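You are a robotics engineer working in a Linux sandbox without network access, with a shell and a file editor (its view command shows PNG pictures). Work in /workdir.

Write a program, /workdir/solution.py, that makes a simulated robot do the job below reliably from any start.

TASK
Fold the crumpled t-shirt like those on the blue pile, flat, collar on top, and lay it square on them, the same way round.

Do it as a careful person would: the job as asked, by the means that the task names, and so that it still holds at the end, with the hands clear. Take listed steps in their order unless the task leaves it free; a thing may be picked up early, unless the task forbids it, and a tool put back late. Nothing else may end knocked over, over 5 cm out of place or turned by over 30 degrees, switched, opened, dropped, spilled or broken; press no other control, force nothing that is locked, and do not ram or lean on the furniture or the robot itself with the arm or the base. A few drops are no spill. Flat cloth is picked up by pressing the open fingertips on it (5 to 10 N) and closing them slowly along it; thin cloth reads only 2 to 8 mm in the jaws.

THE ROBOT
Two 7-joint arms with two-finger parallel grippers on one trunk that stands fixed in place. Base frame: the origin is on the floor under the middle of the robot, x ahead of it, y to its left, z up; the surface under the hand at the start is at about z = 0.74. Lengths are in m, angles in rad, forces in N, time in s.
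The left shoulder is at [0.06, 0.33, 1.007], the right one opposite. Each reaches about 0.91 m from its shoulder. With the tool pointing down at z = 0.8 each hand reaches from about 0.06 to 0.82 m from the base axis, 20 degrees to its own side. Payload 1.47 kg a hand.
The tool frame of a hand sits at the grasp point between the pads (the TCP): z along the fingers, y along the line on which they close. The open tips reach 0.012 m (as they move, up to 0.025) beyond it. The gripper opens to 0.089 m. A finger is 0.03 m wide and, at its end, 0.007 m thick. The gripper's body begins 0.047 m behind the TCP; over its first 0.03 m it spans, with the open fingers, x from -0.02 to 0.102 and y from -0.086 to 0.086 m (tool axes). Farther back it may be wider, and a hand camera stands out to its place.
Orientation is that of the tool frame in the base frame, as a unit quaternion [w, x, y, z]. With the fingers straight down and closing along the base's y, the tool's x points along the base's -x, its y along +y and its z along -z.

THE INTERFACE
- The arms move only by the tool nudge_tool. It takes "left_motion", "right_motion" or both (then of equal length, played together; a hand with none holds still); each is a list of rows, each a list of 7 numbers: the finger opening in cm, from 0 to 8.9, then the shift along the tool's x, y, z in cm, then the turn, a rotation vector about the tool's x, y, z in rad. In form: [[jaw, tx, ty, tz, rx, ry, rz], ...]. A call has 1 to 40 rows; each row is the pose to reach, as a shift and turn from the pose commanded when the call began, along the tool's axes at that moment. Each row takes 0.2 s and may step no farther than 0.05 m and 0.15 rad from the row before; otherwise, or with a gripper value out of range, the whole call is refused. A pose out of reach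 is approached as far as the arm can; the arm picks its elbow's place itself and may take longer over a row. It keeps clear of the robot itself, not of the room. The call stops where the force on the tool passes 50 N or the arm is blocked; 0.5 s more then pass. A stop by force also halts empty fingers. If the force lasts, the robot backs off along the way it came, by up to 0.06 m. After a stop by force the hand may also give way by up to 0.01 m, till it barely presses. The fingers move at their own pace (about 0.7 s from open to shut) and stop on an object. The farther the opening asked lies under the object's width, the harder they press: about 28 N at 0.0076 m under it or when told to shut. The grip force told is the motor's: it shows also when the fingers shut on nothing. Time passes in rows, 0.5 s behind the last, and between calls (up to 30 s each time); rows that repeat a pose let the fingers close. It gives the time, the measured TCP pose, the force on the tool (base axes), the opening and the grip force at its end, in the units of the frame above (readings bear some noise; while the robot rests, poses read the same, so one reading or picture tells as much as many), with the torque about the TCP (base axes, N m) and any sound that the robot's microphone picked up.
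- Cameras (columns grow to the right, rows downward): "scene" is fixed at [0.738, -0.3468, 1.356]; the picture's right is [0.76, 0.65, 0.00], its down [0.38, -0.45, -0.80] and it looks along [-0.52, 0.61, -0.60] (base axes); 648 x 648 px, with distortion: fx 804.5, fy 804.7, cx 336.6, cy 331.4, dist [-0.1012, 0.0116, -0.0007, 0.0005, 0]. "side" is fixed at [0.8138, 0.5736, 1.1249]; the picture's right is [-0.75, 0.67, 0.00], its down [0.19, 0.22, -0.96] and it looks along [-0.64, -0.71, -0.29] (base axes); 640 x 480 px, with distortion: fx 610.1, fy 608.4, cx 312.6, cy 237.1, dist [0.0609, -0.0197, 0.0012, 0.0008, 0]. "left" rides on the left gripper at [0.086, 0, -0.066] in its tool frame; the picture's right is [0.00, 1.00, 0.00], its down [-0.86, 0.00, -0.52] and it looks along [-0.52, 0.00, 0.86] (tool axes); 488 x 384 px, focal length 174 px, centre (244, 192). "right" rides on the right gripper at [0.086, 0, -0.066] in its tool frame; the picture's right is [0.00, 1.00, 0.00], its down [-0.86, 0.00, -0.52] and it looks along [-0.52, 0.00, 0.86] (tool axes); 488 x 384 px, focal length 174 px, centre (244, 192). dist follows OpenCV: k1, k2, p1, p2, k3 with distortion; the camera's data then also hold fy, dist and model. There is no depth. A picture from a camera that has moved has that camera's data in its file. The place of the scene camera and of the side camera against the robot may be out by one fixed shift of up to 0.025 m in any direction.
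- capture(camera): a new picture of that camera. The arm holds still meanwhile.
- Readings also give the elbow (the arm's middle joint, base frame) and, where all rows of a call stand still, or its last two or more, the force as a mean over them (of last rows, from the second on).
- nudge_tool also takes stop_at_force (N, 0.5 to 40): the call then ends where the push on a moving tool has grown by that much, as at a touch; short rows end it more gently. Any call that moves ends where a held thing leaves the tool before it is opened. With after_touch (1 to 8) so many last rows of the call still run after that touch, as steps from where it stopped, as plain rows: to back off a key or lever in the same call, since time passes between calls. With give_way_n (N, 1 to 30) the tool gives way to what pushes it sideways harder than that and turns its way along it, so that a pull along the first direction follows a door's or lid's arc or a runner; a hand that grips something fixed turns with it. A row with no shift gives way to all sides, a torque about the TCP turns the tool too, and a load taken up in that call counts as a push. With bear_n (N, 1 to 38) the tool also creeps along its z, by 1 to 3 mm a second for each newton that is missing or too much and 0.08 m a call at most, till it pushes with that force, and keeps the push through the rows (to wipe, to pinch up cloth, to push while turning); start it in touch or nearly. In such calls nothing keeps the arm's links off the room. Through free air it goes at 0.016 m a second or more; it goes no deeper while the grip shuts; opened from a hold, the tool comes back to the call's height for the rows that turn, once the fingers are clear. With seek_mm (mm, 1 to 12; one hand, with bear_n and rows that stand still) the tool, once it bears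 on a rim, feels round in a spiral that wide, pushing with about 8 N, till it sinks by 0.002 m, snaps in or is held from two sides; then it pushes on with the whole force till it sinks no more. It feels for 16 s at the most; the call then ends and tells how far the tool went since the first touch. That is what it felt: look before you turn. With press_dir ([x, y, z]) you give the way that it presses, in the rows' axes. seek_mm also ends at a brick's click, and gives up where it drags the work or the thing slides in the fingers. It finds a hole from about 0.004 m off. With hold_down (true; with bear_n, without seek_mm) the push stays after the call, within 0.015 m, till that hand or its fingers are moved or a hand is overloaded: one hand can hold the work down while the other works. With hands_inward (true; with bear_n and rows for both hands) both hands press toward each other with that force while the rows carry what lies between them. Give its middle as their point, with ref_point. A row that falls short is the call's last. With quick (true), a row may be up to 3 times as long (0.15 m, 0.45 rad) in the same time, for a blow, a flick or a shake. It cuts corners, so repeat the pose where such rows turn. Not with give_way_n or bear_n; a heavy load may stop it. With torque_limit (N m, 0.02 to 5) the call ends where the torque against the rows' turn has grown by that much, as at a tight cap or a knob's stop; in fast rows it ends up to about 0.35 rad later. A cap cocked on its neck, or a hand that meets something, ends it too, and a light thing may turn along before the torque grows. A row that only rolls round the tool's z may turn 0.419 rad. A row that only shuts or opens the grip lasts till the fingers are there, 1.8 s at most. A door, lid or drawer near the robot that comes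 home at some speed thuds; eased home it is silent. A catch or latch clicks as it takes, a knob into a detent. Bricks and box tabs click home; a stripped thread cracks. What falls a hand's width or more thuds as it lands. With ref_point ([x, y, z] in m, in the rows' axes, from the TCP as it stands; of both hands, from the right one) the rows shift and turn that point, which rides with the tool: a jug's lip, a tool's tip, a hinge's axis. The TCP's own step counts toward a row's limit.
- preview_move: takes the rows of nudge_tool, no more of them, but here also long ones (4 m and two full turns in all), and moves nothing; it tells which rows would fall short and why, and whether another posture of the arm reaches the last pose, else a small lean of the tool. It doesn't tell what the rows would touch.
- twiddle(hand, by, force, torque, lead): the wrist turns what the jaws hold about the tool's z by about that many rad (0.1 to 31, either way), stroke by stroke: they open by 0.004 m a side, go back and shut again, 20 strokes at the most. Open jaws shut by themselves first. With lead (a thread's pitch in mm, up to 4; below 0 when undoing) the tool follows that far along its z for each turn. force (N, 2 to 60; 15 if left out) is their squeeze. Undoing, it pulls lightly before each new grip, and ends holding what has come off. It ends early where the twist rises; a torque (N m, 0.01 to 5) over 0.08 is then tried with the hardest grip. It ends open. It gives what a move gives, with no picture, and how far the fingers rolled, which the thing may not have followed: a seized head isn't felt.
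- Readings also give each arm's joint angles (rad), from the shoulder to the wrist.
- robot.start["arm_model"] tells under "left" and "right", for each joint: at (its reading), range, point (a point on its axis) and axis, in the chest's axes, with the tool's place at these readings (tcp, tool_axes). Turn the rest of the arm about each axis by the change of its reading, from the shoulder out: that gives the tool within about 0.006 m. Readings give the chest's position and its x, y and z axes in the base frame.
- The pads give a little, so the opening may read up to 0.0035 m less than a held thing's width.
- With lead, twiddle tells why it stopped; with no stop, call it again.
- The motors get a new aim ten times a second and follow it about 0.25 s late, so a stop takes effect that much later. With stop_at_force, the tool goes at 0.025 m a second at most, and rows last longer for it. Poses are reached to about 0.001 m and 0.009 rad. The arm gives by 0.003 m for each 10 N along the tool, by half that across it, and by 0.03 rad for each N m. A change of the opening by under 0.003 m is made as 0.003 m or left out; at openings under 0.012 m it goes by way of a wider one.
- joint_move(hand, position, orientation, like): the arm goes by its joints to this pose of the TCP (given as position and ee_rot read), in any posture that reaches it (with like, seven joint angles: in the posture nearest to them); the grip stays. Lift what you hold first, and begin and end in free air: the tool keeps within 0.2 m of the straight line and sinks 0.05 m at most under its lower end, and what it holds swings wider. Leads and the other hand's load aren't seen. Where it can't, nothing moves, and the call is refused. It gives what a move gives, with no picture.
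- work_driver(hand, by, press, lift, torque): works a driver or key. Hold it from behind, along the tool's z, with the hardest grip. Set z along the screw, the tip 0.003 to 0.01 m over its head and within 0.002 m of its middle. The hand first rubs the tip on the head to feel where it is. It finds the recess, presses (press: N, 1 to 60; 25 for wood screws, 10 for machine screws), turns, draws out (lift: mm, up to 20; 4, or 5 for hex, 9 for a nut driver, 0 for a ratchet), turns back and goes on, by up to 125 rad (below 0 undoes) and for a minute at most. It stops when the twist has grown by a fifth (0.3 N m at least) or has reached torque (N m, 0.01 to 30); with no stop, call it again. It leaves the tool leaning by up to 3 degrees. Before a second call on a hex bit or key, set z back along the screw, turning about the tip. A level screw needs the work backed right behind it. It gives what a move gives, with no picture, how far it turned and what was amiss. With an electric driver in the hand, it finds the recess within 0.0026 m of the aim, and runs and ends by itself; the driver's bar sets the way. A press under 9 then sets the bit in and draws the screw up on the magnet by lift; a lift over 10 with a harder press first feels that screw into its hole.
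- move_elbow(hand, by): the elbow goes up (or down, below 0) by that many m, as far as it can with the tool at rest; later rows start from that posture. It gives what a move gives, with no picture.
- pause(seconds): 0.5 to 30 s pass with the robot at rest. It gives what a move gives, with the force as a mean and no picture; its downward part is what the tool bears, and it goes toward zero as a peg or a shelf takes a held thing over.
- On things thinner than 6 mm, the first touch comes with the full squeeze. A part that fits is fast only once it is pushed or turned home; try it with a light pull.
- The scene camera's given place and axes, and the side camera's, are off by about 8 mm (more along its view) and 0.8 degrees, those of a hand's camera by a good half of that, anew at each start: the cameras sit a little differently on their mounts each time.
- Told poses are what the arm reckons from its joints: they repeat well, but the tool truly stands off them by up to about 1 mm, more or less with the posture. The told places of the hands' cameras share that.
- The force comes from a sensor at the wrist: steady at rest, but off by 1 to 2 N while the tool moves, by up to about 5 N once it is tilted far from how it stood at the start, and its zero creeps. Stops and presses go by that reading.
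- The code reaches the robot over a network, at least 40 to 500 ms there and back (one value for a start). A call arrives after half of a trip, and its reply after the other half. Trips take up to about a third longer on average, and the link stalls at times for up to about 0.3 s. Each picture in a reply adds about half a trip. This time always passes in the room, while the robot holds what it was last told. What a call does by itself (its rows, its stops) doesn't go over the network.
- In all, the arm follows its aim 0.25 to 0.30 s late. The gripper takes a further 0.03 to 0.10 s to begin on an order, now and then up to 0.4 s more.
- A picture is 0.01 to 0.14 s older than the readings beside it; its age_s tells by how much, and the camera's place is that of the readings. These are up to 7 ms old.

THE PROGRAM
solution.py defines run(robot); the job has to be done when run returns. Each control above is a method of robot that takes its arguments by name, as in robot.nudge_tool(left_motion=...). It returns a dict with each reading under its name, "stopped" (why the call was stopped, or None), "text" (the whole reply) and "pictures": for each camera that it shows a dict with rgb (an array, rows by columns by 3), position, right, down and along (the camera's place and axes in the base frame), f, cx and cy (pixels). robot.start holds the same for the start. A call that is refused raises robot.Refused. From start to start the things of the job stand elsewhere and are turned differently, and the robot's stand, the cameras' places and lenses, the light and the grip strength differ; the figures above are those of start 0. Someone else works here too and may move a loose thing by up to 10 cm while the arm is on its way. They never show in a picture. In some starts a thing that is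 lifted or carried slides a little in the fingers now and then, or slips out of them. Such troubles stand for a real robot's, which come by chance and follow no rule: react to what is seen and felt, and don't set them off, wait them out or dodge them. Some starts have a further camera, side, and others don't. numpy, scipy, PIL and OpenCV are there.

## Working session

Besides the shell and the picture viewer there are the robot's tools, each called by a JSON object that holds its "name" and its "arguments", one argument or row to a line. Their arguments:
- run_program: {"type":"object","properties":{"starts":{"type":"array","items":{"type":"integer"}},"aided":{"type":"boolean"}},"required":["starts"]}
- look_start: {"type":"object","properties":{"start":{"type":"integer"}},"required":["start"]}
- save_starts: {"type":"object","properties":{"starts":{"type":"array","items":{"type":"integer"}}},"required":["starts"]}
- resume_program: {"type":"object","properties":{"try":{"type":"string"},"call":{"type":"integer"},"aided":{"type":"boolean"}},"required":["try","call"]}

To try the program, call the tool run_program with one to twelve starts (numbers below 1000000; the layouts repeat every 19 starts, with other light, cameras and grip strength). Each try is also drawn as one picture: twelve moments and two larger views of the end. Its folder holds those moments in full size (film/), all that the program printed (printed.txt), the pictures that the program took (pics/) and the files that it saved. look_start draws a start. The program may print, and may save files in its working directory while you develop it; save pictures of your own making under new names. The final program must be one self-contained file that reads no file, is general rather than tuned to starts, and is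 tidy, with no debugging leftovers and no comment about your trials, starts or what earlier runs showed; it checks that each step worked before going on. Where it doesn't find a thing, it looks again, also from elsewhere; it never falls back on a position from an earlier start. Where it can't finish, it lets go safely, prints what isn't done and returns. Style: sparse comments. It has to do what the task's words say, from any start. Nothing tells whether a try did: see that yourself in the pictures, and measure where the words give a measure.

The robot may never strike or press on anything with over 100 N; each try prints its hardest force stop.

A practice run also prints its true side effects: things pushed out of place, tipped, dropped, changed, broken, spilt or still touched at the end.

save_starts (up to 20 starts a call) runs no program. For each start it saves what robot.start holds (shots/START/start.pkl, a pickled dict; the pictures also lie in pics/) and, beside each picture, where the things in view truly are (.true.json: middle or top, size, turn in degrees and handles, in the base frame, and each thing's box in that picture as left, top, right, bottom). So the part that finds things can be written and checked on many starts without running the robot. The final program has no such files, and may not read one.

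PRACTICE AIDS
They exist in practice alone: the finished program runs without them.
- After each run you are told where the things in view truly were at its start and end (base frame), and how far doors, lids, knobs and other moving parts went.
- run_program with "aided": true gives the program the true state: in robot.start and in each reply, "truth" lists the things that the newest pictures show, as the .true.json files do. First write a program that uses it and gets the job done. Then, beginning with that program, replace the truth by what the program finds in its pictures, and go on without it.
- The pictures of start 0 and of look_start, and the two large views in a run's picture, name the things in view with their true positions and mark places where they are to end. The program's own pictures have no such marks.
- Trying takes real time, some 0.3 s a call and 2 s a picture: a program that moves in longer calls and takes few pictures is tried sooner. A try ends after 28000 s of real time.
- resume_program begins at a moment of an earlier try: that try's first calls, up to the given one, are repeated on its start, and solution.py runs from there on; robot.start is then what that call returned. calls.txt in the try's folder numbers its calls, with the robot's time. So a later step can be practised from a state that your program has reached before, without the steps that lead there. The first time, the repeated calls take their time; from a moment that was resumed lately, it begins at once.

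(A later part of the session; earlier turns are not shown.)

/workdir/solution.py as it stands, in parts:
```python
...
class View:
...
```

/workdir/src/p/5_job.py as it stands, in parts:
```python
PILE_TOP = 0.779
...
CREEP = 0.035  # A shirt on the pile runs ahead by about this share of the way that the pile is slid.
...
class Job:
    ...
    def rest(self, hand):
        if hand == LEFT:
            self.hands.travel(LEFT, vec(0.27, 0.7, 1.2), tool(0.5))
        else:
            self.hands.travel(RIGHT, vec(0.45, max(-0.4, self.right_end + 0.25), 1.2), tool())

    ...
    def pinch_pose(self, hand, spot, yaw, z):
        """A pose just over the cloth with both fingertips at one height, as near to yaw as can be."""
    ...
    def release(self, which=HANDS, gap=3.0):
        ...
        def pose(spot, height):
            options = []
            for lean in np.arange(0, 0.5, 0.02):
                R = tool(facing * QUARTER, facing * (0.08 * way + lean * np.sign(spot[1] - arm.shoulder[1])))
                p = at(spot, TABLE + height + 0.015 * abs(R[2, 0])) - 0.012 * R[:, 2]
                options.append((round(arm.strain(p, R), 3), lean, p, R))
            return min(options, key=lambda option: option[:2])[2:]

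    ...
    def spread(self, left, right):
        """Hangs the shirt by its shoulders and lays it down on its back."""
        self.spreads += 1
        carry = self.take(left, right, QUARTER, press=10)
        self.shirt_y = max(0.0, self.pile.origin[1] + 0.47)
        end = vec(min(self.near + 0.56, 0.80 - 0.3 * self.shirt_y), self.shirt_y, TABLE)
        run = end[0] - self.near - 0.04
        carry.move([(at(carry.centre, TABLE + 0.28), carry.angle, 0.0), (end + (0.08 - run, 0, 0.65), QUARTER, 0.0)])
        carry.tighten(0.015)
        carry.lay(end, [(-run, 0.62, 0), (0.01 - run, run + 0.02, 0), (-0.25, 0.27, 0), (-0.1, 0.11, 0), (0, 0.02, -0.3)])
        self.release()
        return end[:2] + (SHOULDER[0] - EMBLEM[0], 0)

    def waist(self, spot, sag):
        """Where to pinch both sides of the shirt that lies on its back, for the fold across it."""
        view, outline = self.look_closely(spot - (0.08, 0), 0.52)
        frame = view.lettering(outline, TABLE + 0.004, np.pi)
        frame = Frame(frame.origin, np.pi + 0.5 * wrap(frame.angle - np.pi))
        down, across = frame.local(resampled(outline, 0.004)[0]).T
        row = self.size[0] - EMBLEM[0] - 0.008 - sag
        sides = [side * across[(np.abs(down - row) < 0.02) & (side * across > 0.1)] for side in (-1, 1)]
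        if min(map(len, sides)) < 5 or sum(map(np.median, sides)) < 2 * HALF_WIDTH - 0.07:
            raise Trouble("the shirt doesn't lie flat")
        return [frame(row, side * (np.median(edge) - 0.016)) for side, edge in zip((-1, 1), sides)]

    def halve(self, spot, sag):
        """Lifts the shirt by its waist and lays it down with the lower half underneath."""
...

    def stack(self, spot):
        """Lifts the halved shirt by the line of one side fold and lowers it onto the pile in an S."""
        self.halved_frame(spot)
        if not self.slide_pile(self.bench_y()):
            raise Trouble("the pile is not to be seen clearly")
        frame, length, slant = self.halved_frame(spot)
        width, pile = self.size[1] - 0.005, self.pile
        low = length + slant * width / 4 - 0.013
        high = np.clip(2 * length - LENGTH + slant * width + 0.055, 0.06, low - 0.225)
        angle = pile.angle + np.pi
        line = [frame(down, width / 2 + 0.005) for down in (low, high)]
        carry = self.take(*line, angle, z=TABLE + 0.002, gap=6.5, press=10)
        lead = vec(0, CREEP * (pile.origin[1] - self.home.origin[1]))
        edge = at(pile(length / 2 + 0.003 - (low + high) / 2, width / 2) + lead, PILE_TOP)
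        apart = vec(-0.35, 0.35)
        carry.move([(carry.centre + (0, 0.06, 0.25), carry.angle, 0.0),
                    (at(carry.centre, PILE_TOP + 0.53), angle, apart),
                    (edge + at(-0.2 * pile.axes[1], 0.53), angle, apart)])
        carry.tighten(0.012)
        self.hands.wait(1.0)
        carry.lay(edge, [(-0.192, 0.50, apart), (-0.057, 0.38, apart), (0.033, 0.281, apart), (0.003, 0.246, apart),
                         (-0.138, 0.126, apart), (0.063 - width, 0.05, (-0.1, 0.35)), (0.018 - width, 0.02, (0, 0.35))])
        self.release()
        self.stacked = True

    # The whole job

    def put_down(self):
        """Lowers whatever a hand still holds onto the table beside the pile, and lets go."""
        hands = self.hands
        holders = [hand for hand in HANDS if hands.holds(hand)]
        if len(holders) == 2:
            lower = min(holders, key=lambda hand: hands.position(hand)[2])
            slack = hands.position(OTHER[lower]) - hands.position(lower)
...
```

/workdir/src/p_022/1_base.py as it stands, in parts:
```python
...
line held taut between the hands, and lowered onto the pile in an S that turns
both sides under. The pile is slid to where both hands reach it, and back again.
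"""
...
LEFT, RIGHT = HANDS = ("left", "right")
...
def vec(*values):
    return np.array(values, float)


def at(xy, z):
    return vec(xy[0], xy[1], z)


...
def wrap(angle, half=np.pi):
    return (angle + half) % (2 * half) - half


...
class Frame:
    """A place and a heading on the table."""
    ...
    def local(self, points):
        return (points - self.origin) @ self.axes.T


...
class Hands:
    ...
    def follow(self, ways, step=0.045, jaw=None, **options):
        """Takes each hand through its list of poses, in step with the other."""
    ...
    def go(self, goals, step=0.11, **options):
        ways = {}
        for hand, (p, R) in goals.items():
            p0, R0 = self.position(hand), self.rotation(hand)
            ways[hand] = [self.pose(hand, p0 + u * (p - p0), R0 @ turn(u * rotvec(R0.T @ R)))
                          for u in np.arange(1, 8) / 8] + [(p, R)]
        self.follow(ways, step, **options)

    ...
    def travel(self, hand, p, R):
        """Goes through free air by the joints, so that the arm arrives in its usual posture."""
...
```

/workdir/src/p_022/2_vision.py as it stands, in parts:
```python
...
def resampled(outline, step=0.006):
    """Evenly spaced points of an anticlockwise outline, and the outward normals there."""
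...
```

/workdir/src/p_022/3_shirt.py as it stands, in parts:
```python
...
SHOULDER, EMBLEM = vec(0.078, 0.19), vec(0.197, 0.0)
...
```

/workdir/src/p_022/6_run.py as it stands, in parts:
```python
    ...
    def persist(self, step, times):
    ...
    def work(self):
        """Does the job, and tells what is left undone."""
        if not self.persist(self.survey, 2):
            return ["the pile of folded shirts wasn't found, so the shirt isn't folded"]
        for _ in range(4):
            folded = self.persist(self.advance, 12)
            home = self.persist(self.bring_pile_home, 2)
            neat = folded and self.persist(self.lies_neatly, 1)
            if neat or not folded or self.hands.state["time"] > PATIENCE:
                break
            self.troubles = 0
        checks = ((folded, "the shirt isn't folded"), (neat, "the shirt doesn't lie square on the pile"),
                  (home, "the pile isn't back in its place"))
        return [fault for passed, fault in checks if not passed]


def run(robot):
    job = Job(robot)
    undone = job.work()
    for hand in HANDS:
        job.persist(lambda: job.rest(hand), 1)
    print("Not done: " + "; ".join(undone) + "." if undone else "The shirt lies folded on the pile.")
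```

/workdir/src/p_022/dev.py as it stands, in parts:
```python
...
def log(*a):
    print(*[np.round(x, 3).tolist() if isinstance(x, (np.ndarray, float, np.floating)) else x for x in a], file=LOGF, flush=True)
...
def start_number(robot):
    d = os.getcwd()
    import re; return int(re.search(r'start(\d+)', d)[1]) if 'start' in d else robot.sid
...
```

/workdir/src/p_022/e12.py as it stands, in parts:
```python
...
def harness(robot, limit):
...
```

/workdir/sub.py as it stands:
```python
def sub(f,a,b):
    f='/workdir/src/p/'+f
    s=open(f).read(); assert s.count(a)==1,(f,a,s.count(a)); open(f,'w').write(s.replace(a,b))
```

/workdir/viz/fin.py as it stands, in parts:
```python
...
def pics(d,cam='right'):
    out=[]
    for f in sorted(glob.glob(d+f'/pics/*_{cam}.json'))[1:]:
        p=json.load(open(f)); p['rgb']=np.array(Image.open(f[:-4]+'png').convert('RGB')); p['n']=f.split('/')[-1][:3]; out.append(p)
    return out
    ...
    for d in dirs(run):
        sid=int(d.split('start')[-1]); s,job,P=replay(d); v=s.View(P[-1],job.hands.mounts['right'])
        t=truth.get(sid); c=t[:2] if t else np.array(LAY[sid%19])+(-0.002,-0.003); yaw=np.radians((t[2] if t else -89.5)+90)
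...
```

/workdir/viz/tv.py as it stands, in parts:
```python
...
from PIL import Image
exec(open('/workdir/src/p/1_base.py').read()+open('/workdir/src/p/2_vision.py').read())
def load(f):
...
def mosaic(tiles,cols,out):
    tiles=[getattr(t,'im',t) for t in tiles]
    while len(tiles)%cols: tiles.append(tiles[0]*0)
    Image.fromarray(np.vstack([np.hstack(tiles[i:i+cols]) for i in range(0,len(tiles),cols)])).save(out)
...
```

View /workdir/viz/a.png

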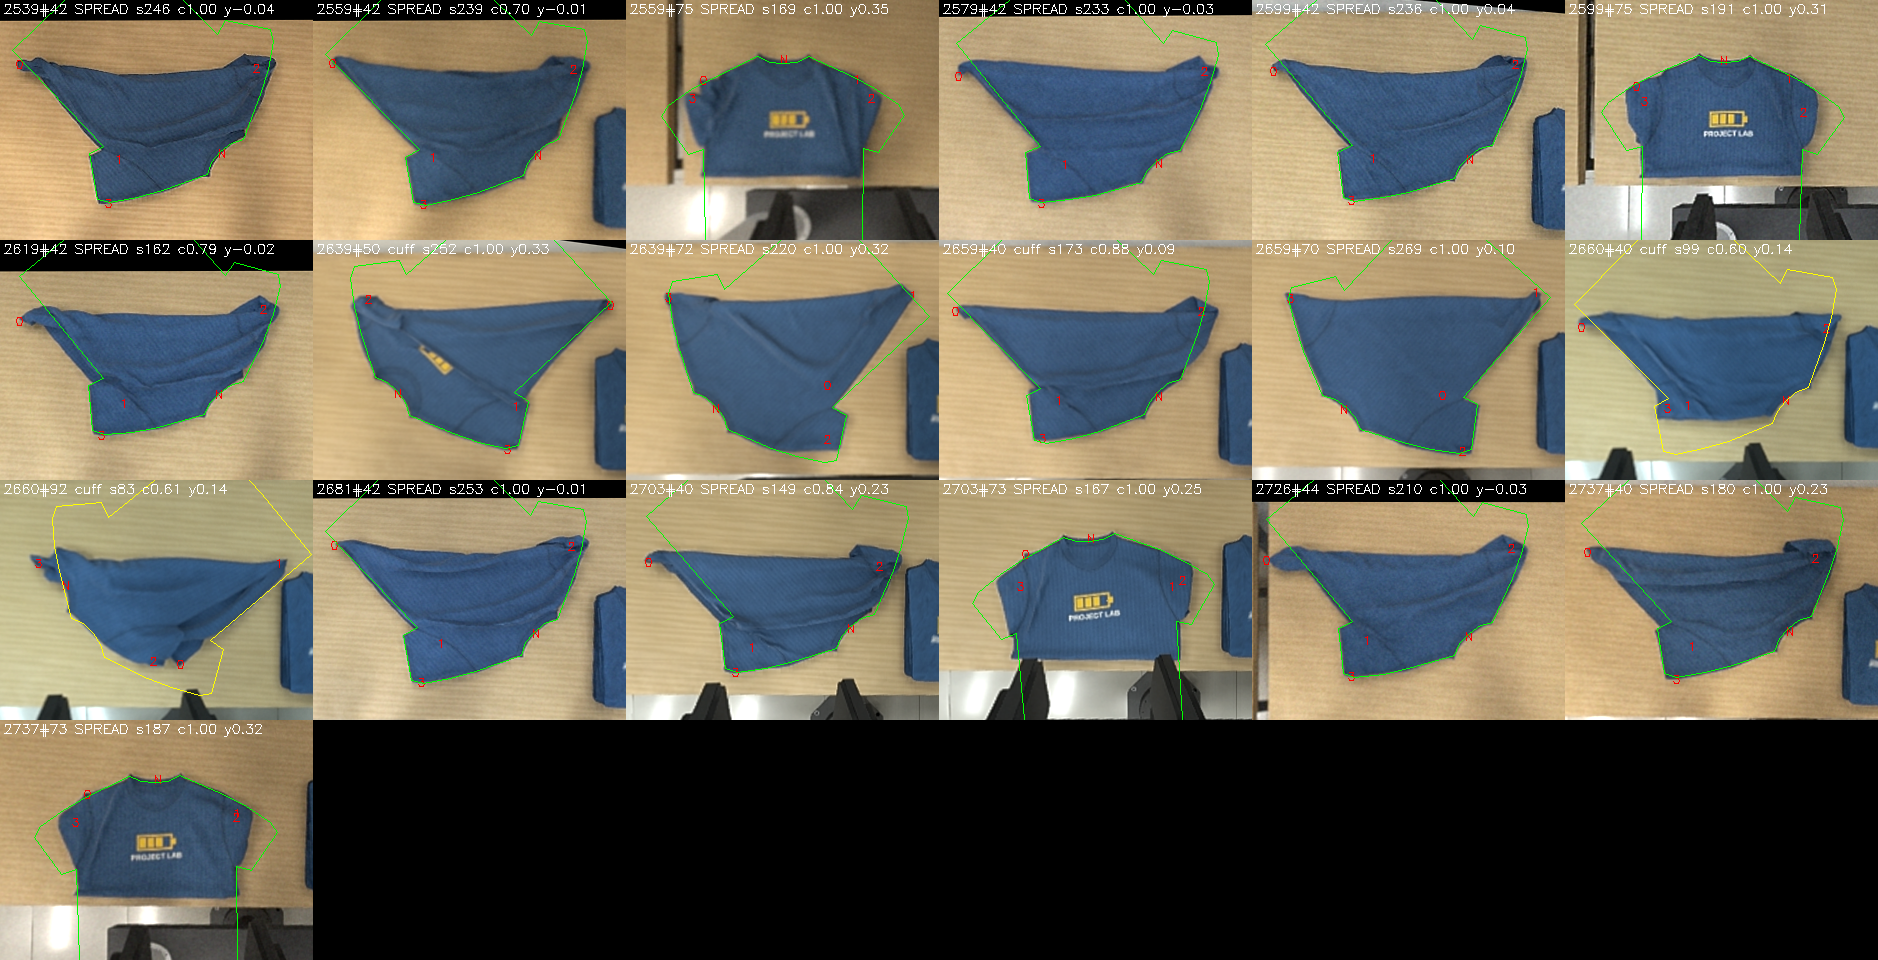

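```bash
cd /workdir && PYTHONPATH=/workdir python3 - <<'E'
from sub import sub
sub('5_job.py', """        lead = vec(0, CREEP * (pile.origin[1] - self.home.origin[1]))
        edge = at(pile(length / 2 + 0.003 - (low + high) / 2, width / 2) + lead, PILE_TOP)
""", """        edge = at(self.berth()(length / 2 + 0.003 - (low + high) / 2, width / 2), PILE_TOP)
""")
sub('5_job.py', """    def stack(self, spot):
""", """    def berth(self):
        \"\"\"Where the shirt is to lie on the pile before that is slid home.\"\"\"
        return Frame(self.pile.origin + (0, CREEP * (self.pile.origin[1] - self.home.origin[1])), self.pile.angle)

    def stack(self, spot):
""")
sub('5_job.py', """        self.release()
        self.stacked = True
""", """        self.release()
        self.stacked = True

    def pat(self):
        \"\"\"Presses down the left fold, which may stand up as a loop.\"\"\"
        hands = self.hands
        self.rest(LEFT)
        poses = [self.pinch_pose(RIGHT, self.berth()(x, 0.09), 0.0, PILE_TOP - 0.008) for x in (0.07, -0.06, -0.155)]
        hands.travel(RIGHT, *hands.pose(RIGHT, poses[0][0] + (0, 0, 0.17), poses[0][1]))
        for p, R in poses:
            above = hands.pose(RIGHT, p + (0, 0, 0.1), R)
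            hands.follow({RIGHT: [above, (p + (0, 0, 0.05), R)]}, 0.03, jaw=3.0)
            hands.go({RIGHT: (p, R)}, 0.02, stop_at_force=5)
            hands.go({RIGHT: above}, 0.04)
        hands.go({RIGHT: hands.pose(RIGHT, p + (0, 0, 0.2), R)})
""")
sub('6_run.py', """            home = self.persist(self.bring_pile_home, 2)
""", """            if folded:
                self.persist(self.pat, 1)
            home = self.persist(self.bring_pile_home, 2)
""")
sub('5_job.py', """        frame = Frame(frame.origin, np.pi + 0.5 * wrap(frame.angle - np.pi))
        down, across = frame.local(resampled(outline, 0.004)[0]).T
        row = self.size[0] - EMBLEM[0] - 0.008 - sag
""", """        frame = Frame(frame.origin, np.pi + 0.5 * wrap(frame.angle - np.pi))
        down, across = frame.local(resampled(outline, 0.004)[0]).T
        row = self.size[0] - EMBLEM[0] - 0.008 - sag
""")
E
python3 - <<'E'
src=open('/workdir/src/p/e12.py').read()
head=src[:src.index('def run(robot):')]
open('/workdir/src/p/e14.py','w').write(head+'''
def run(robot):
    sid = start_number(robot)
    spy, job, hands = harness(robot, 230)
    job.lies_neatly = lambda: True
    try:
        undone = job.work(); log('UNDONE', undone)
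        job.rest(RIGHT)
    except Enough: log('ENOUGH')
    except Exception: log('FAIL', traceback.format_exc()[-400:])
''')
E
sh build.sh e14 && sh dry/all.sh 2>&1 | grep -v "drift left" | cut -c1-170; sed -n 1,200p dry/fake.py | grep -n "log.txt\|chdir\|arms" | head
```

```text
== 17 [ 0.4  -0.02] time 274 calls 142
   129 pat:1016<persist:1081 wall 0.009 0.051 [0.26, -0.01, 0.9] [0.8, -0.2, 0.2, 2.5, 0.1, 0.9, 1.0]
   131 pat:1018<persist:1081 wall 0.013 0.047 [0.25, -0.01, 0.9] [0.8, -0.3, 0.2, 2.5, 0.1, 0.9, 1.0]
   132 pat:1019<persist:1081 wall 0.036 0.024 [0.25, -0.01, 1.0] [0.8, -0.4, 0.2, 2.3, 0.1, 1.2, 1.0]
== 2 [ 0.4  -0.52] time 228 calls 118
   37 lay:557<untangle:909 drift right 1.223 [0.54, -0.35, 0.97] [1.1, 0.1, -1.2, 2.0, 0.1, 1.1, -1.7]
== 16 [ 0.4  -0.67] time 231 calls 119
== 9 [ 0.45 -0.77] time 234 calls 121
== 0 [ 0.55 -0.37] time 238 calls 123
== 1 [ 0.45 -0.27] time 216 calls 112
== 4 [ 0.55 -0.57] time 225 calls 116
== 5 [ 0.55 -0.27] time 242 calls 124
== 6 [ 0.5  -0.62] time 228 calls 118
== 14 [ 0.5  -0.67] time 229 calls 118
62:        if d<0.17: s.note('arms',0.17-d,round(d,3))
127:    os.makedirs('/tmp/dry',exist_ok=True); os.chdir('/tmp/dry')
```

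```bash
cd /workdir && sed -n 48,66p dry/fake.py | cut -c1-220; PYTHONPATH=/workdir python3 - <<'E'
from sub import sub
s=open('/workdir/src/p/5_job.py').read()
a=s.index('        poses = [self.pinch_pose(RIGHT, self.berth()'); b=s.index('    # The whole job')
s=s[:a]+'''        for x in (-0.155, -0.06, 0.07):
            p, R = self.pinch_pose(RIGHT, self.berth()(x, 0.09), 0.0, PILE_TOP - 0.008)
            above = hands.pose(RIGHT, p + (0, 0, 0.13), R)
            hands.travel(RIGHT, *above)
            hands.follow({RIGHT: [(p + (0, 0, 0.05), R)]}, 0.03, jaw=3.0)
            hands.go({RIGHT: (p, R)}, 0.02, stop_at_force=5)
            hands.go({RIGHT: above}, 0.04)

'''+s[b:]
open('/workdir/src/p/5_job.py','w').write(s)
E
sh build.sh e14 && sh dry/all.sh 2>&1 | grep -v "drift left" | cut -c1-170; grep -h SURVEY runs/024_start2639/log.txt
```

```text
            s.note('short '+h,e,p.round(2).tolist(),q.round(1).tolist())
            q2=s.arm[h].posture(p,R); q2,e2=ik(s.arm[h],p,R,q2)
            if e2<e-0.005: q=q2
        x,y,z,w=Rot.from_matrix(R).as_quat(); s.st[h+'_position']=p.tolist(); s.st[h+'_ee_rot']=[w,x,y,z]; s.st[h+'_joint angles']=q.tolist()
    def clear(s):
        C={}
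        for h in S.HANDS:
            p,R,pts,ax=s.arm[h].forward(np.array(s.st[h+'_joint angles'])); C[h]=[pts[1],pts[3],pts[4],pts[6],p-0.06*R[:,2]]
            low=min(pts[3][2],pts[4][2],pts[6][2],(p+R@S.CAMERA)[2]+.03)
            wall=min(pts[2][1],pts[3][1],pts[4][1],pts[6][1],(p+R@S.CAMERA)[1]+.03,(p+R@(0,.05,-.06))[1]+.02,(p+R@(0,-.05,-.06))[1]+.02)-(s.home[1]-.41)
            if wall<0.06: s.note('wall',0.06-wall,round(wall,3),p.round(2).tolist(),np.round(s.st[h+'_joint angles'],1).tolist())
            if abs(s.st[h+'_joint angles'][2])>1.2: s.note('drift '+h,abs(s.st[h+'_joint angles'][2]),p.round(2).tolist(),np.round(s.st[h+'_joint angles'],1).tolist())
            if low<0.82: s.note('low '+h,0.82-low)
        d=segd(C['left'],C['right'])
        if d<0.17: s.note('arms',0.17-d,round(d,3))
    def nudge_tool(s,left_motion=None,right_motion=None,quick=False,**k):
        s.st=dict(s.st); s.n+=1
        M={h:m for h,m in (('left',left_motion),('right',right_motion)) if m}; n=len(next(iter(M.values()))); assert 1<=n<=40
        B={h:(np.array(s.st[h+'_position']),Rot.from_quat(np.roll(s.st[h+'_ee_rot'],-1)).as_matrix()) for h in M}; L=dict(B); f=3 if quick else 1
== 17 [ 0.4  -0.02] time 278 calls 143
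== 2 [ 0.4  -0.52] time 232 calls 119
   37 lay:557<untangle:909 drift right 1.223 [0.54, -0.35, 0.97] [1.1, 0.1, -1.2, 2.0, 0.1, 1.1, -1.7]
== 16 [ 0.4  -0.67] time 235 calls 120
== 9 [ 0.45 -0.77] time 238 calls 122
== 0 [ 0.55 -0.37] time 238 calls 123
== 1 [ 0.45 -0.27] time 220 calls 113
== 4 [ 0.55 -0.57] time 229 calls 117
== 5 [ 0.55 -0.27] time 242 calls 124
== 6 [ 0.5  -0.62] time 232 calls 119
== 14 [ 0.5  -0.67] time 233 calls 119
SURVEY 0.17 -0.45 [0.363, 0.282] [0.4, -0.024] 0.02 [-0.12, -1.382, 0.648, 0.177, 1.275, 1.266]
```

```bash
cd /workdir && PYTHONPATH=/workdir python3 - <<'E'
from sub import sub
sub('5_job.py', "above = hands.pose(RIGHT, p + (0, 0, 0.13), R)", "above = hands.pose(RIGHT, p + (0, 0, 0.15), R)")
sub('1_base.py', "both sides under. The pile is slid to where both hands reach it, and back again.", "both sides under. The pile is slid to where both hands reach it, and back again.")
E
sh build.sh e14 && sh dry/all.sh 2>&1 | grep -v "drift left" | grep -v "^==" | cut -c1-170; sh build.sh; grep -n "log(\|pickle\|open(" solution.py; python3 -c "print([l+19*(146+k) for k,l in enumerate([12,13,14,15,16,17,18,0,1,5,8,4])])"
```

```text
   37 lay:557<untangle:909 drift right 1.223 [0.54, -0.35, 0.97] [1.1, 0.1, -1.2, 2.0, 0.1, 1.1, -1.7]
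315:        self.blueness = np.log(self.rgb[..., 2] / self.rgb[..., 0])
[2786, 2806, 2826, 2846, 2866, 2886, 2906, 2907, 2927, 2950, 2972, 2987]
```

{"name": "run_program", "arguments": {
  "starts": [2786,2806,2826,2846,2866,2886,2906,2907,2927,2950,2972,2987],
  "aided": false
}}

```text
start 2786: the program ran to its end; ended at 298 s after 121 calls; force stops 0; side effects: none; picture: runs/025_start2786/film.png
truly, at the start (base frame, m): blue t-shirt middle [0.387, -0.222, 0.787], its own corners (two of the hem, then the upper outer ends) [[0.458, -0.268, 0.741], [0.443, -0.219, 0.741], [0.366, -0.099, 0.741], [0.465, -0.157, 0.741]], the middle of its top edge [0.407, -0.216, 0.838], 12% lying open; folded blue t-shirt middle [0.454, -0.674, 0.769], turned -89.0 degrees; folded blue t-shirt middle [0.471, -0.669, 0.749], turned -91.0 degrees
truly, at the end (base frame, m): blue t-shirt middle [0.427, -0.686, 0.791], its own corners (two of the hem, then the upper outer ends) [[0.564, -0.654, 0.781], [0.543, -0.75, 0.786], [0.469, -0.678, 0.806], [0.486, -0.708, 0.78]], the middle of its top edge [0.615, -0.675, 0.781], 29% lying open
The shirt lies folded on the pile.

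start 2806: the program ran to its end; ended at 292 s after 120 calls; force stops 0; side effects: none; picture: runs/025_start2806/film.png
truly, at the start (base frame, m): blue t-shirt middle [0.39, -0.115, 0.787], its own corners (two of the hem, then the upper outer ends) [[0.444, -0.181, 0.741], [0.444, -0.129, 0.741], [0.408, 0.008, 0.741], [0.484, -0.077, 0.741]], the middle of its top edge [0.411, -0.116, 0.838], 12% lying open
truly, at the end (base frame, m): blue t-shirt middle [0.371, -0.525, 0.792], its own corners (two of the hem, then the upper outer ends) [[0.487, -0.556, 0.789], [0.512, -0.634, 0.783], [0.423, -0.534, 0.806], [0.424, -0.538, 0.78]], the middle of its top edge [0.56, -0.505, 0.781], 30% lying open
The shirt lies folded on the pile.

start 2826: the program ran to its end; ended at 307 s after 122 calls; force stops 0; side effects: none; picture: runs/025_start2826/film.png
truly, at the start (base frame, m): blue t-shirt middle [0.516, -0.257, 0.787], its own corners (two of the hem, then the upper outer ends) [[0.589, -0.3, 0.741], [0.572, -0.252, 0.741], [0.491, -0.134, 0.741], [0.591, -0.189, 0.741]], the middle of its top edge [0.536, -0.25, 0.838], 12% lying open; folded blue t-shirt middle [0.504, -0.674, 0.769], turned -89.0 degrees; folded blue t-shirt middle [0.521, -0.669, 0.749], turned -91.0 degrees
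truly, at the end (base frame, m): blue t-shirt middle [0.481, -0.679, 0.791], its own corners (two of the hem, then the upper outer ends) [[0.618, -0.643, 0.781], [0.603, -0.736, 0.783], [0.52, -0.647, 0.79], [0.526, -0.7, 0.791]], the middle of its top edge [0.665, -0.681, 0.781], 29% lying open
The shirt lies folded on the pile.

start 2846: the program ran to its end; ended at 747 s after 311 calls; force stops 0; side effects: none; picture: runs/025_start2846/film.png
truly, at the start (base frame, m): blue t-shirt middle [0.496, -0.052, 0.787], its own corners (two of the hem, then the upper outer ends) [[0.545, -0.121, 0.741], [0.549, -0.07, 0.741], [0.523, 0.07, 0.741], [0.592, -0.021, 0.741]], the middle of its top edge [0.517, -0.054, 0.838], 12% lying open; folded blue t-shirt middle [0.454, -0.474, 0.769], turned -89.0 degrees; folded blue t-shirt middle [0.471, -0.469, 0.749], turned -91.0 degrees
truly, at the end (base frame, m): blue t-shirt middle [0.437, -0.474, 0.791], its own corners (two of the hem, then the upper outer ends) [[0.578, -0.446, 0.781], [0.562, -0.541, 0.782], [0.495, -0.456, 0.797], [0.477, -0.496, 0.79]], the middle of its top edge [0.621, -0.475, 0.781], 30% lying open; folded blue t-shirt middle [0.451, -0.476, 0.769], turned -89.0 degrees
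Trouble: stopped in row 6 (right hand): the held thing left the tool; the commanded pose is now the measured one
Trouble: the fold across the shirt is out of true
Trouble: the fold across the shirt is out of true
Trouble: the fold across the shirt is out of true
The shirt lies folded on the pile.

start 2866: the program ran to its end; ended at 707 s after 416 calls; force stops 0; side effects: none; picture: runs/025_start2866/film.png
truly, at the start (base frame, m): blue t-shirt middle [0.448, -0.16, 0.787], its own corners (two of the hem, then the upper outer ends) [[0.512, -0.216, 0.741], [0.504, -0.165, 0.741], [0.445, -0.035, 0.741], [0.534, -0.107, 0.741]], the middle of its top edge [0.469, -0.157, 0.838], 12% lying open; folded blue t-shirt middle [0.404, -0.674, 0.769], turned -89.0 degrees; folded blue t-shirt middle [0.421, -0.669, 0.749], turned -91.0 degrees
truly, at the end (base frame, m): blue t-shirt middle [0.397, -0.015, 0.782], its own corners (two of the hem, then the upper outer ends) [[0.33, -0.069, 0.741], [0.432, 0.053, 0.8], [0.431, 0.043, 0.759], [0.423, 0.012, 0.741]], the middle of its top edge [0.441, 0.012, 0.75], 12% lying open
Trouble: the hanging shirt's lowest corner is not to be made out
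Trouble: the hanging shirt's lowest corner is not to be made out
Trouble: the hanging shirt's lowest corner is not to be made out
Trouble: the hanging shirt's lowest corner is not to be made out
Trouble: the hanging shirt's lowest corner is not to be made out
Trouble: the hanging shirt's lowest corner is not to be made out
Trouble: the hanging shirt's lowest corner is not to be made out
Trouble: the hanging shirt's lowest corner is not to be made out
Trouble: the hanging shirt's lowest corner is not to be made out
Trouble: the hanging shirt's lowest corner is not to be made out
Trouble: the hanging shirt's lowest corner is not to be made out
Trouble: the hanging shirt's lowest corner is not to be made out
Not done: the shirt isn't folded; the shirt doesn't lie square on the pile.

start 2886: the program ran to its end; ended at 344 s after 146 calls; force stops 0; side effects: none; picture: runs/025_start2886/film.png
truly, at the start (base frame, m): blue t-shirt middle [0.349, 0.5, 0.787], its own corners (two of the hem, then the upper outer ends) [[0.402, 0.433, 0.741], [0.403, 0.485, 0.741], [0.369, 0.623, 0.741], [0.443, 0.536, 0.741]], the middle of its top edge [0.37, 0.499, 0.838], 12% lying open; folded blue t-shirt middle [0.404, -0.024, 0.769], turned -89.0 degrees; folded blue t-shirt middle [0.421, -0.019, 0.749], turned -91.0 degrees
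truly, at the end (base frame, m): blue t-shirt middle [0.388, -0.014, 0.791], its own corners (two of the hem, then the upper outer ends) [[0.53, 0.034, 0.781], [0.543, -0.046, 0.781], [0.428, 0.041, 0.791], [0.443, -0.04, 0.78]], the middle of its top edge [0.568, -0.015, 0.781], 28% lying open
The shirt lies folded on the pile.

start 2906: the program ran to its end; ended at 1436 s after 572 calls; force stops 0; side effects: none; picture: runs/025_start2906/film.png
truly, at the start (base frame, m): blue t-shirt middle [0.462, -0.009, 0.787], its own corners (two of the hem, then the upper outer ends) [[0.507, -0.081, 0.741], [0.514, -0.03, 0.741], [0.496, 0.112, 0.741], [0.56, 0.017, 0.741]], the middle of its top edge [0.483, -0.012, 0.838], 12% lying open; folded blue t-shirt middle [0.504, -0.424, 0.769], turned -89.0 degrees; folded blue t-shirt middle [0.521, -0.419, 0.749], turned -91.0 degrees
truly, at the end (base frame, m): blue t-shirt middle [0.484, -0.421, 0.79], its own corners (two of the hem, then the upper outer ends) [[0.598, -0.391, 0.781], [0.62, -0.499, 0.783], [0.537, -0.386, 0.793], [0.568, -0.434, 0.78]], the middle of its top edge [0.673, -0.434, 0.781], 31% lying open; folded blue t-shirt middle [0.501, -0.424, 0.769], turned -90.0 degrees
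Trouble: the shirt slipped from a hand
Trouble: the fold across the shirt is out of true
The shirt lies folded on the pile.

start 2907: the program ran to its end; ended at 260 s after 114 calls; force stops 0; side effects: none; picture: runs/025_start2907/film.png
truly, at the start (base frame, m): blue t-shirt middle [0.582, 0.138, 0.787], its own corners (two of the hem, then the upper outer ends) [[0.658, 0.099, 0.741], [0.637, 0.147, 0.741], [0.549, 0.258, 0.741], [0.653, 0.21, 0.741]], the middle of its top edge [0.602, 0.146, 0.838], 12% lying open
truly, at the end (base frame, m): blue t-shirt middle [0.526, -0.375, 0.791], its own corners (two of the hem, then the upper outer ends) [[0.653, -0.339, 0.781], [0.653, -0.421, 0.783], [0.569, -0.328, 0.798], [0.581, -0.384, 0.781]], the middle of its top edge [0.714, -0.37, 0.781], 30% lying open; folded blue t-shirt middle [0.55, -0.375, 0.769], turned -89.0 degrees
The shirt lies folded on the pile.

start 2927: the program ran to its end; ended at 687 s after 303 calls; force stops 0; side effects: none; picture: runs/025_start2927/film.png
truly, at the start (base frame, m): blue t-shirt middle [0.472, 0.232, 0.787], its own corners (two of the hem, then the upper outer ends) [[0.555, 0.217, 0.741], [0.522, 0.257, 0.741], [0.405, 0.338, 0.741], [0.519, 0.322, 0.741]], the middle of its top edge [0.488, 0.245, 0.838], 12% lying open; folded blue t-shirt middle [0.454, -0.274, 0.769], turned -89.0 degrees; folded blue t-shirt middle [0.471, -0.269, 0.749], turned -91.0 degrees
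truly, at the end (base frame, m): blue t-shirt middle [0.429, -0.276, 0.791], its own corners (two of the hem, then the upper outer ends) [[0.554, -0.262, 0.781], [0.534, -0.364, 0.785], [0.462, -0.231, 0.789], [0.489, -0.3, 0.78]], the middle of its top edge [0.614, -0.272, 0.781], 29% lying open; folded blue t-shirt middle [0.45, -0.276, 0.769], turned -89.0 degrees
Trouble: the fold across the shirt is out of true
Trouble: the shirt's front doesn't show
Trouble: the shirt's front doesn't show
Trouble: stopped in row 13 (left hand): the held thing left the tool; the commanded pose is now the measured one
The shirt lies folded on the pile.

start 2950: the program ran to its end; ended at 250 s after 112 calls; force stops 0; side effects: none; picture: runs/025_start2950/film.png
truly, at the start (base frame, m): blue t-shirt middle [0.592, 0.223, 0.787], its own corners (two of the hem, then the upper outer ends) [[0.675, 0.208, 0.741], [0.642, 0.248, 0.741], [0.526, 0.329, 0.741], [0.639, 0.313, 0.741]], the middle of its top edge [0.608, 0.236, 0.838], 12% lying open; folded blue t-shirt middle [0.554, -0.274, 0.769], turned -89.0 degrees; folded blue t-shirt middle [0.571, -0.269, 0.749], turned -91.0 degrees
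truly, at the end (base frame, m): blue t-shirt middle [0.533, -0.272, 0.79], its own corners (two of the hem, then the upper outer ends) [[0.656, -0.245, 0.791], [0.638, -0.326, 0.787], [0.576, -0.219, 0.789], [0.606, -0.301, 0.78]], the middle of its top edge [0.721, -0.282, 0.781], 30% lying open
The shirt lies folded on the pile.

start 2972: the program ran to its end; ended at 301 s after 121 calls; force stops 0; side effects: none; picture: runs/025_start2972/film.png
truly, at the start (base frame, m): blue t-shirt middle [0.47, -0.309, 0.787], its own corners (two of the hem, then the upper outer ends) [[0.546, -0.347, 0.741], [0.526, -0.3, 0.741], [0.436, -0.189, 0.741], [0.54, -0.236, 0.741]], the middle of its top edge [0.49, -0.301, 0.838], 12% lying open; folded blue t-shirt middle [0.454, -0.724, 0.769], turned -89.0 degrees; folded blue t-shirt middle [0.471, -0.719, 0.749], turned -91.0 degrees
truly, at the end (base frame, m): blue t-shirt middle [0.427, -0.726, 0.79], its own corners (two of the hem, then the upper outer ends) [[0.565, -0.704, 0.781], [0.57, -0.779, 0.783], [0.473, -0.675, 0.79], [0.48, -0.743, 0.78]], the middle of its top edge [0.61, -0.728, 0.781], 29% lying open
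truly, parts that move: brown kit box lid flap turns from 90 (shut) to 0 (open) degrees: 0 at the start, 0 to 0 on the way, 0 at the end
The shirt lies folded on the pile.

start 2987: the program ran to its end; ended at 330 s after 118 calls; force stops 0; side effects: none; picture: runs/025_start2987/film.png
truly, at the start (base frame, m): blue t-shirt middle [0.593, -0.148, 0.787], its own corners (two of the hem, then the upper outer ends) [[0.649, -0.212, 0.741], [0.648, -0.16, 0.741], [0.607, -0.024, 0.741], [0.685, -0.107, 0.741]], the middle of its top edge [0.614, -0.148, 0.838], 12% lying open
truly, at the end (base frame, m): blue t-shirt middle [0.535, -0.572, 0.791], its own corners (two of the hem, then the upper outer ends) [[0.668, -0.536, 0.781], [0.655, -0.636, 0.793], [0.562, -0.539, 0.789], [0.611, -0.609, 0.78]], the middle of its top edge [0.722, -0.586, 0.781], 29% lying open
The shirt lies folded on the pile.
```

```bash
cd /workdir && cp solution.py sol_025.py && cp -r src/p src/p_025 && cat >> viz/truth.txt <<'E'
2846 0.451 -0.476 -89
2906 0.501 -0.424 -90
2907 0.550 -0.375 -89
2927 0.450 -0.276 -89
E
python3 - <<'E'
import sys; sys.path.insert(0,'/workdir/viz')
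from fin import *
d='/workdir/runs/025_start2866'
L=pics(d,'left'); print(len(L),[p['n'] for p in L[:12]], len(pics(d,'right')))
spec=importlib.util.spec_from_file_location('s',d+'/solution.py'); s=importlib.util.module_from_spec(spec); spec.loader.exec_module(s)
T=[]
for p in L[:6]:
    v=s.View(p,np.zeros(6)); T.append(p['rgb'])
    print(p['n'],np.round(p['position'],2),'blue px',int((v.blueness[:212]>0.3).sum()),'pct',np.round(np.percentile(v.blueness[:212],[5,50,80,95,99]),2))
mosaic(T,3,'/workdir/viz/b.png')
E
sed -i "s/        sid=int(d.split('start')\[-1\]); s,job,P=replay(d)/        sid=int(d.split('start')[-1])\n        if 'Not done' in open(d+'\/printed.txt').read(): continue\n        s,job,P=replay(d)/" viz/fin.py; python3 viz/fin.py 025 4
```

```text
72 ['037', '040', '042', '045', '047', '049', '078', '081', '083', '085', '087', '090'] 33
037 [0.44 0.22 0.94] blue px 0 pct [-1.11 -0.67 -0.29 -0.12 -0.08]
040 [0.61 0.18 0.94] blue px 0 pct [-1.09 -0.66 -0.21 -0.12 -0.09]
042 [0.44 0.22 1.22] blue px 0 pct [-1.09 -0.63 -0.13 -0.06 -0.04]
045 [0.61 0.18 1.22] blue px 0 pct [-1.05 -0.43 -0.12 -0.08 -0.05]
047 [0.44 0.22 1.22] blue px 0 pct [-1.09 -0.62 -0.13 -0.06 -0.04]
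049 [0.61 0.18 1.22] blue px 0 pct [-1.06 -0.5  -0.13 -0.08 -0.05]
2786 far,left [17.7 13.6] near,right [-18.7 -16. ] size [36.5 29.6] print [-1.8 -0.7] deg 1.1 home seen [ 0.451 -0.675] pile assumed
2806 far,left [16.5 14.2] near,right [-21.1 -14.8] size [37.6 29. ] print [-2.9  0.8] deg 1.4 home seen [ 0.399 -0.526] pile assumed
2826 far,left [17.7 15.4] near,right [-18.1 -15.4] size [35.8 30.8] print [-1.6 -0.8] deg -0.9 home seen [ 0.503 -0.675] pile assumed
2846 far,left [17.8 14.6] near,right [-18.3 -14.5] size [36.1 29.1] print [-1.2 -0.1] deg -1.7 home seen [ 0.451 -0.473] pile true
2886 far,left [17.7 15.7] near,right [-18.1 -13.7] size [35.9 29.3] print [-1.8  0.7] deg 0.6 home seen [ 0.401 -0.024] pile assumed
2906 far,left [18.3 15.4] near,right [-19.5 -14.8] size [37.8 30.2] print [-1.  -0.4] deg -1.4 home seen [ 0.5   -0.423] pile true
2907 far,left [17.9 14.7] near,right [-20.7 -15.2] size [38.5 29.9] print [-1.8 -0.5] deg 2.0 home seen [ 0.552 -0.374] pile true
2927 far,left [17.7 14.4] near,right [-19.4 -14.8] size [37.1 29.2] print [-1.5  0.4] deg 0.3 home seen [ 0.452 -0.275] pile true
2950 far,left [18.3 14.8] near,right [-19.1 -14.4] size [37.4 29.2] print [-1.   0.4] deg -0.9 home seen [ 0.551 -0.275] pile assumed
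2972 far,left [16.9 14.5] near,right [-20.5 -14.8] size [37.5 29.3] print [-2.4 -0.3] deg 0.9 home seen [ 0.45  -0.724] pile assumed
2987 far,left [17.9 16. ] near,right [-18.7 -14.2] size [36.6 30.2] print [-1.2  0.3] deg -1.7 home seen [ 0.55  -0.574] pile assumed
```

View /workdir/viz/b.png

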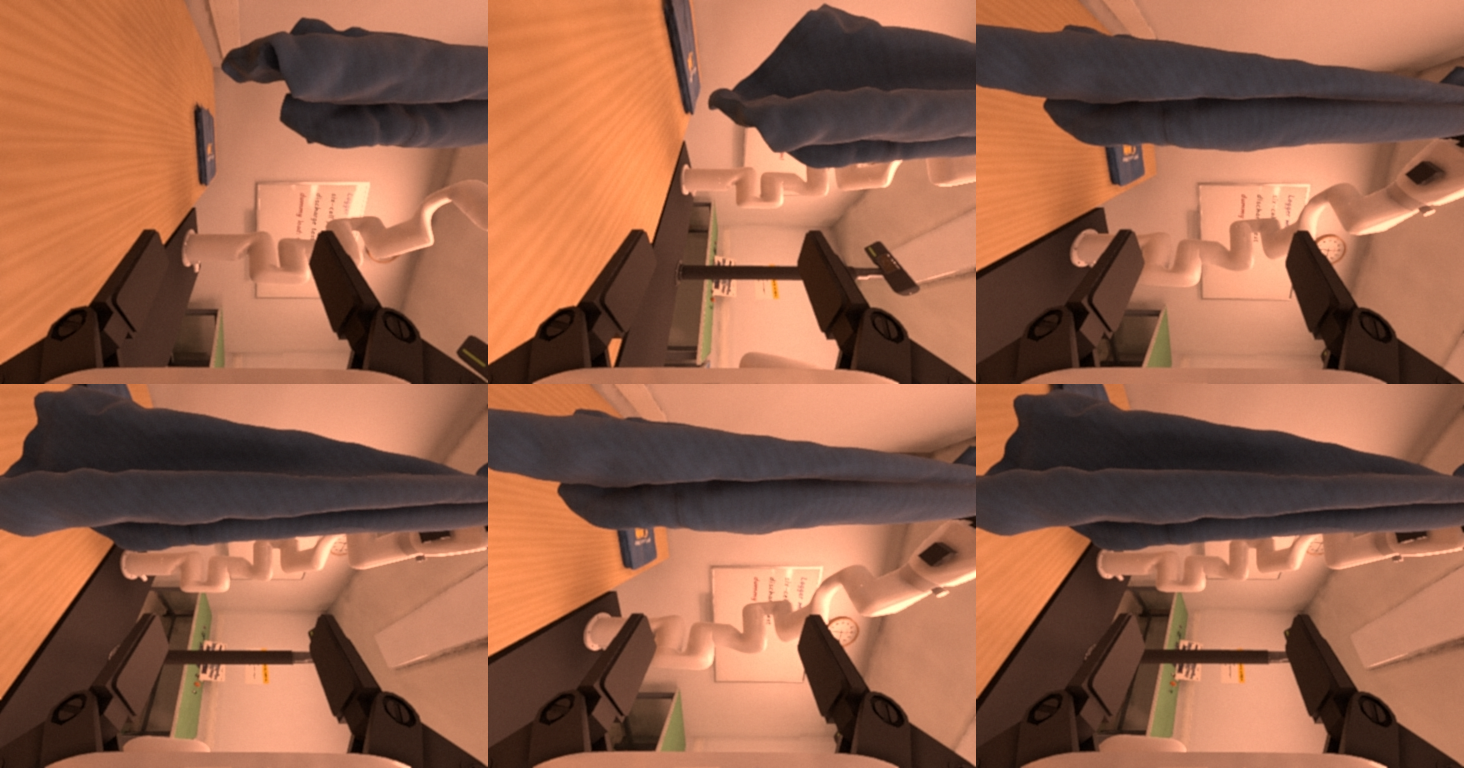

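View /workdir/viz/a.png

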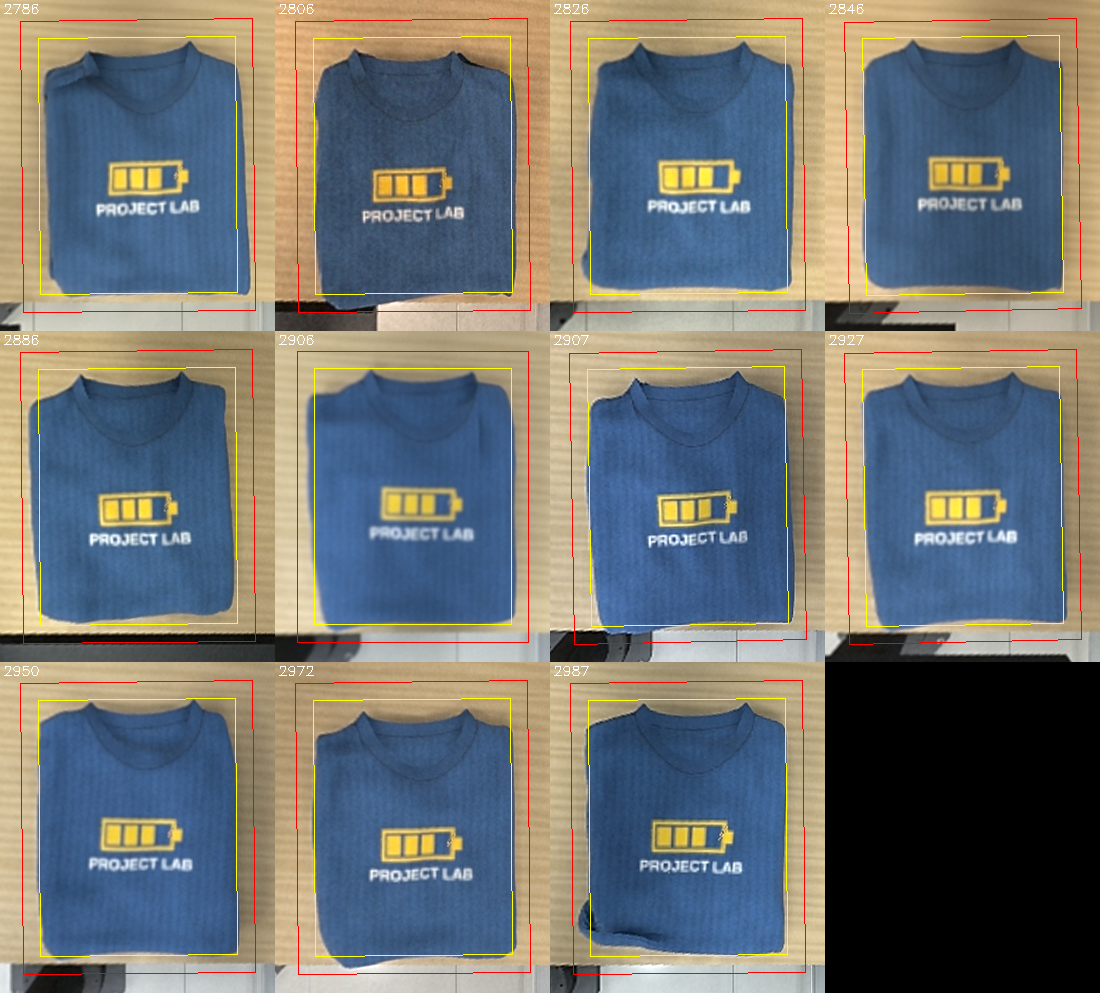

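```bash
cd /workdir && cat > viz/cast.py <<'E'
import glob,numpy as np,cv2,re,pickle
from PIL import Image
seen={}
for f in sorted(glob.glob('/workdir/runs/*/pics/000_left.png')+glob.glob('/workdir/runs/*/pics/000_right.png')+glob.glob('/workdir/shots/*/pics/*_left.png')+glob.glob('/workdir/shots/*/pics/*_right.png')):
    m=re.search(r'start(\d+)/pics',f) or re.search(r'shots/(\d+)/',f)
    if m: seen[(int(m[1]),f.split('_')[-1][:-4])]=f
R=[]
for (sid,cam),f in seen.items():
    rgb=cv2.GaussianBlur(np.array(Image.open(f).convert('RGB')).astype('f4'),(0,0),0.6)+4
    b=np.log(rgb[...,2]/rgb[...,0]); top=b[:212]
    R.append((sid,cam=='left',np.median(b[374:,170:320]),np.percentile(top,20),np.percentile(top,99.7),rgb[374:,170:320].mean()))
R=np.array(R,float); print(len(R),'pictures')
print('housing pct',np.round(np.percentile(R[:,2],[0,1,5,25,50,75,95,99,100]),2))
print('wood pct   ',np.round(np.percentile(R[:,3],[0,1,5,25,50,75,95,99,100]),2))
ok=R[:,4]-R[:,2]>0.45
print('shirt pct  ',np.round(np.percentile(R[ok,4],[0,1,5,25,50,75,95,99,100]),2),ok.sum())
print('shirt-housing',np.round(np.percentile((R[:,4]-R[:,2])[ok],[1,5,50,95,99]),2),'corr',np.corrcoef(R[ok,4],R[ok,2])[0,1].round(2),'wood corr',np.corrcoef(R[ok,4],R[ok,3])[0,1].round(2))
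o=np.argsort(R[:,2])
for r in list(R[o[:12]])+list(R[o[-6:]]): print(int(r[0]),'left' if r[1] else 'right',np.round(r[2:],2))
E
python3 viz/cast.py
```

```text
370 pictures
housing pct [-0.86 -0.23 -0.13 -0.05  0.    0.05  0.11  0.16  0.2 ]
wood pct    [-1.09 -0.56 -0.52 -0.46 -0.41 -0.37 -0.3  -0.26 -0.22]
shirt pct   [0.   0.58 0.64 0.73 0.79 0.84 0.92 1.02 1.08] 370
shirt-housing [0.68 0.71 0.78 0.9  0.95] corr 0.82 wood corr 0.89
2866 left [ -0.86  -1.09   0.   112.99]
1873 left [ -0.31  -0.49   0.67 107.47]
1823 left [-0.29 -0.55  0.59 92.44]
584 left [ -0.25  -0.45   0.69 109.56]
705 left [ -0.23  -0.47   0.68 109.93]
11 left [ -0.22  -0.46   0.7  105.16]
9 left [-0.2  -0.43  0.73 98.3 ]
2320 right [ -0.19  -0.44   0.78 118.48]
1914 left [-0.18 -0.44  0.77 94.76]
1852 right [ -0.18  -0.54   0.63 127.86]
660 right [ -0.16  -0.58   0.62 146.77]
1738 right [ -0.15  -0.51   0.7  103.17]
1011 right [ 1.500e-01 -2.600e-01  9.200e-01  1.733e+02]
109 right [  0.15  -0.28   0.97 117.36]
12 left [  0.17  -0.22   1.02 131.36]
1564 left [  0.17  -0.26   1.02 128.89]
16 right [  0.18  -0.23   1.   138.58]
1139 left [  0.2   -0.22   1.08 178.49]
```

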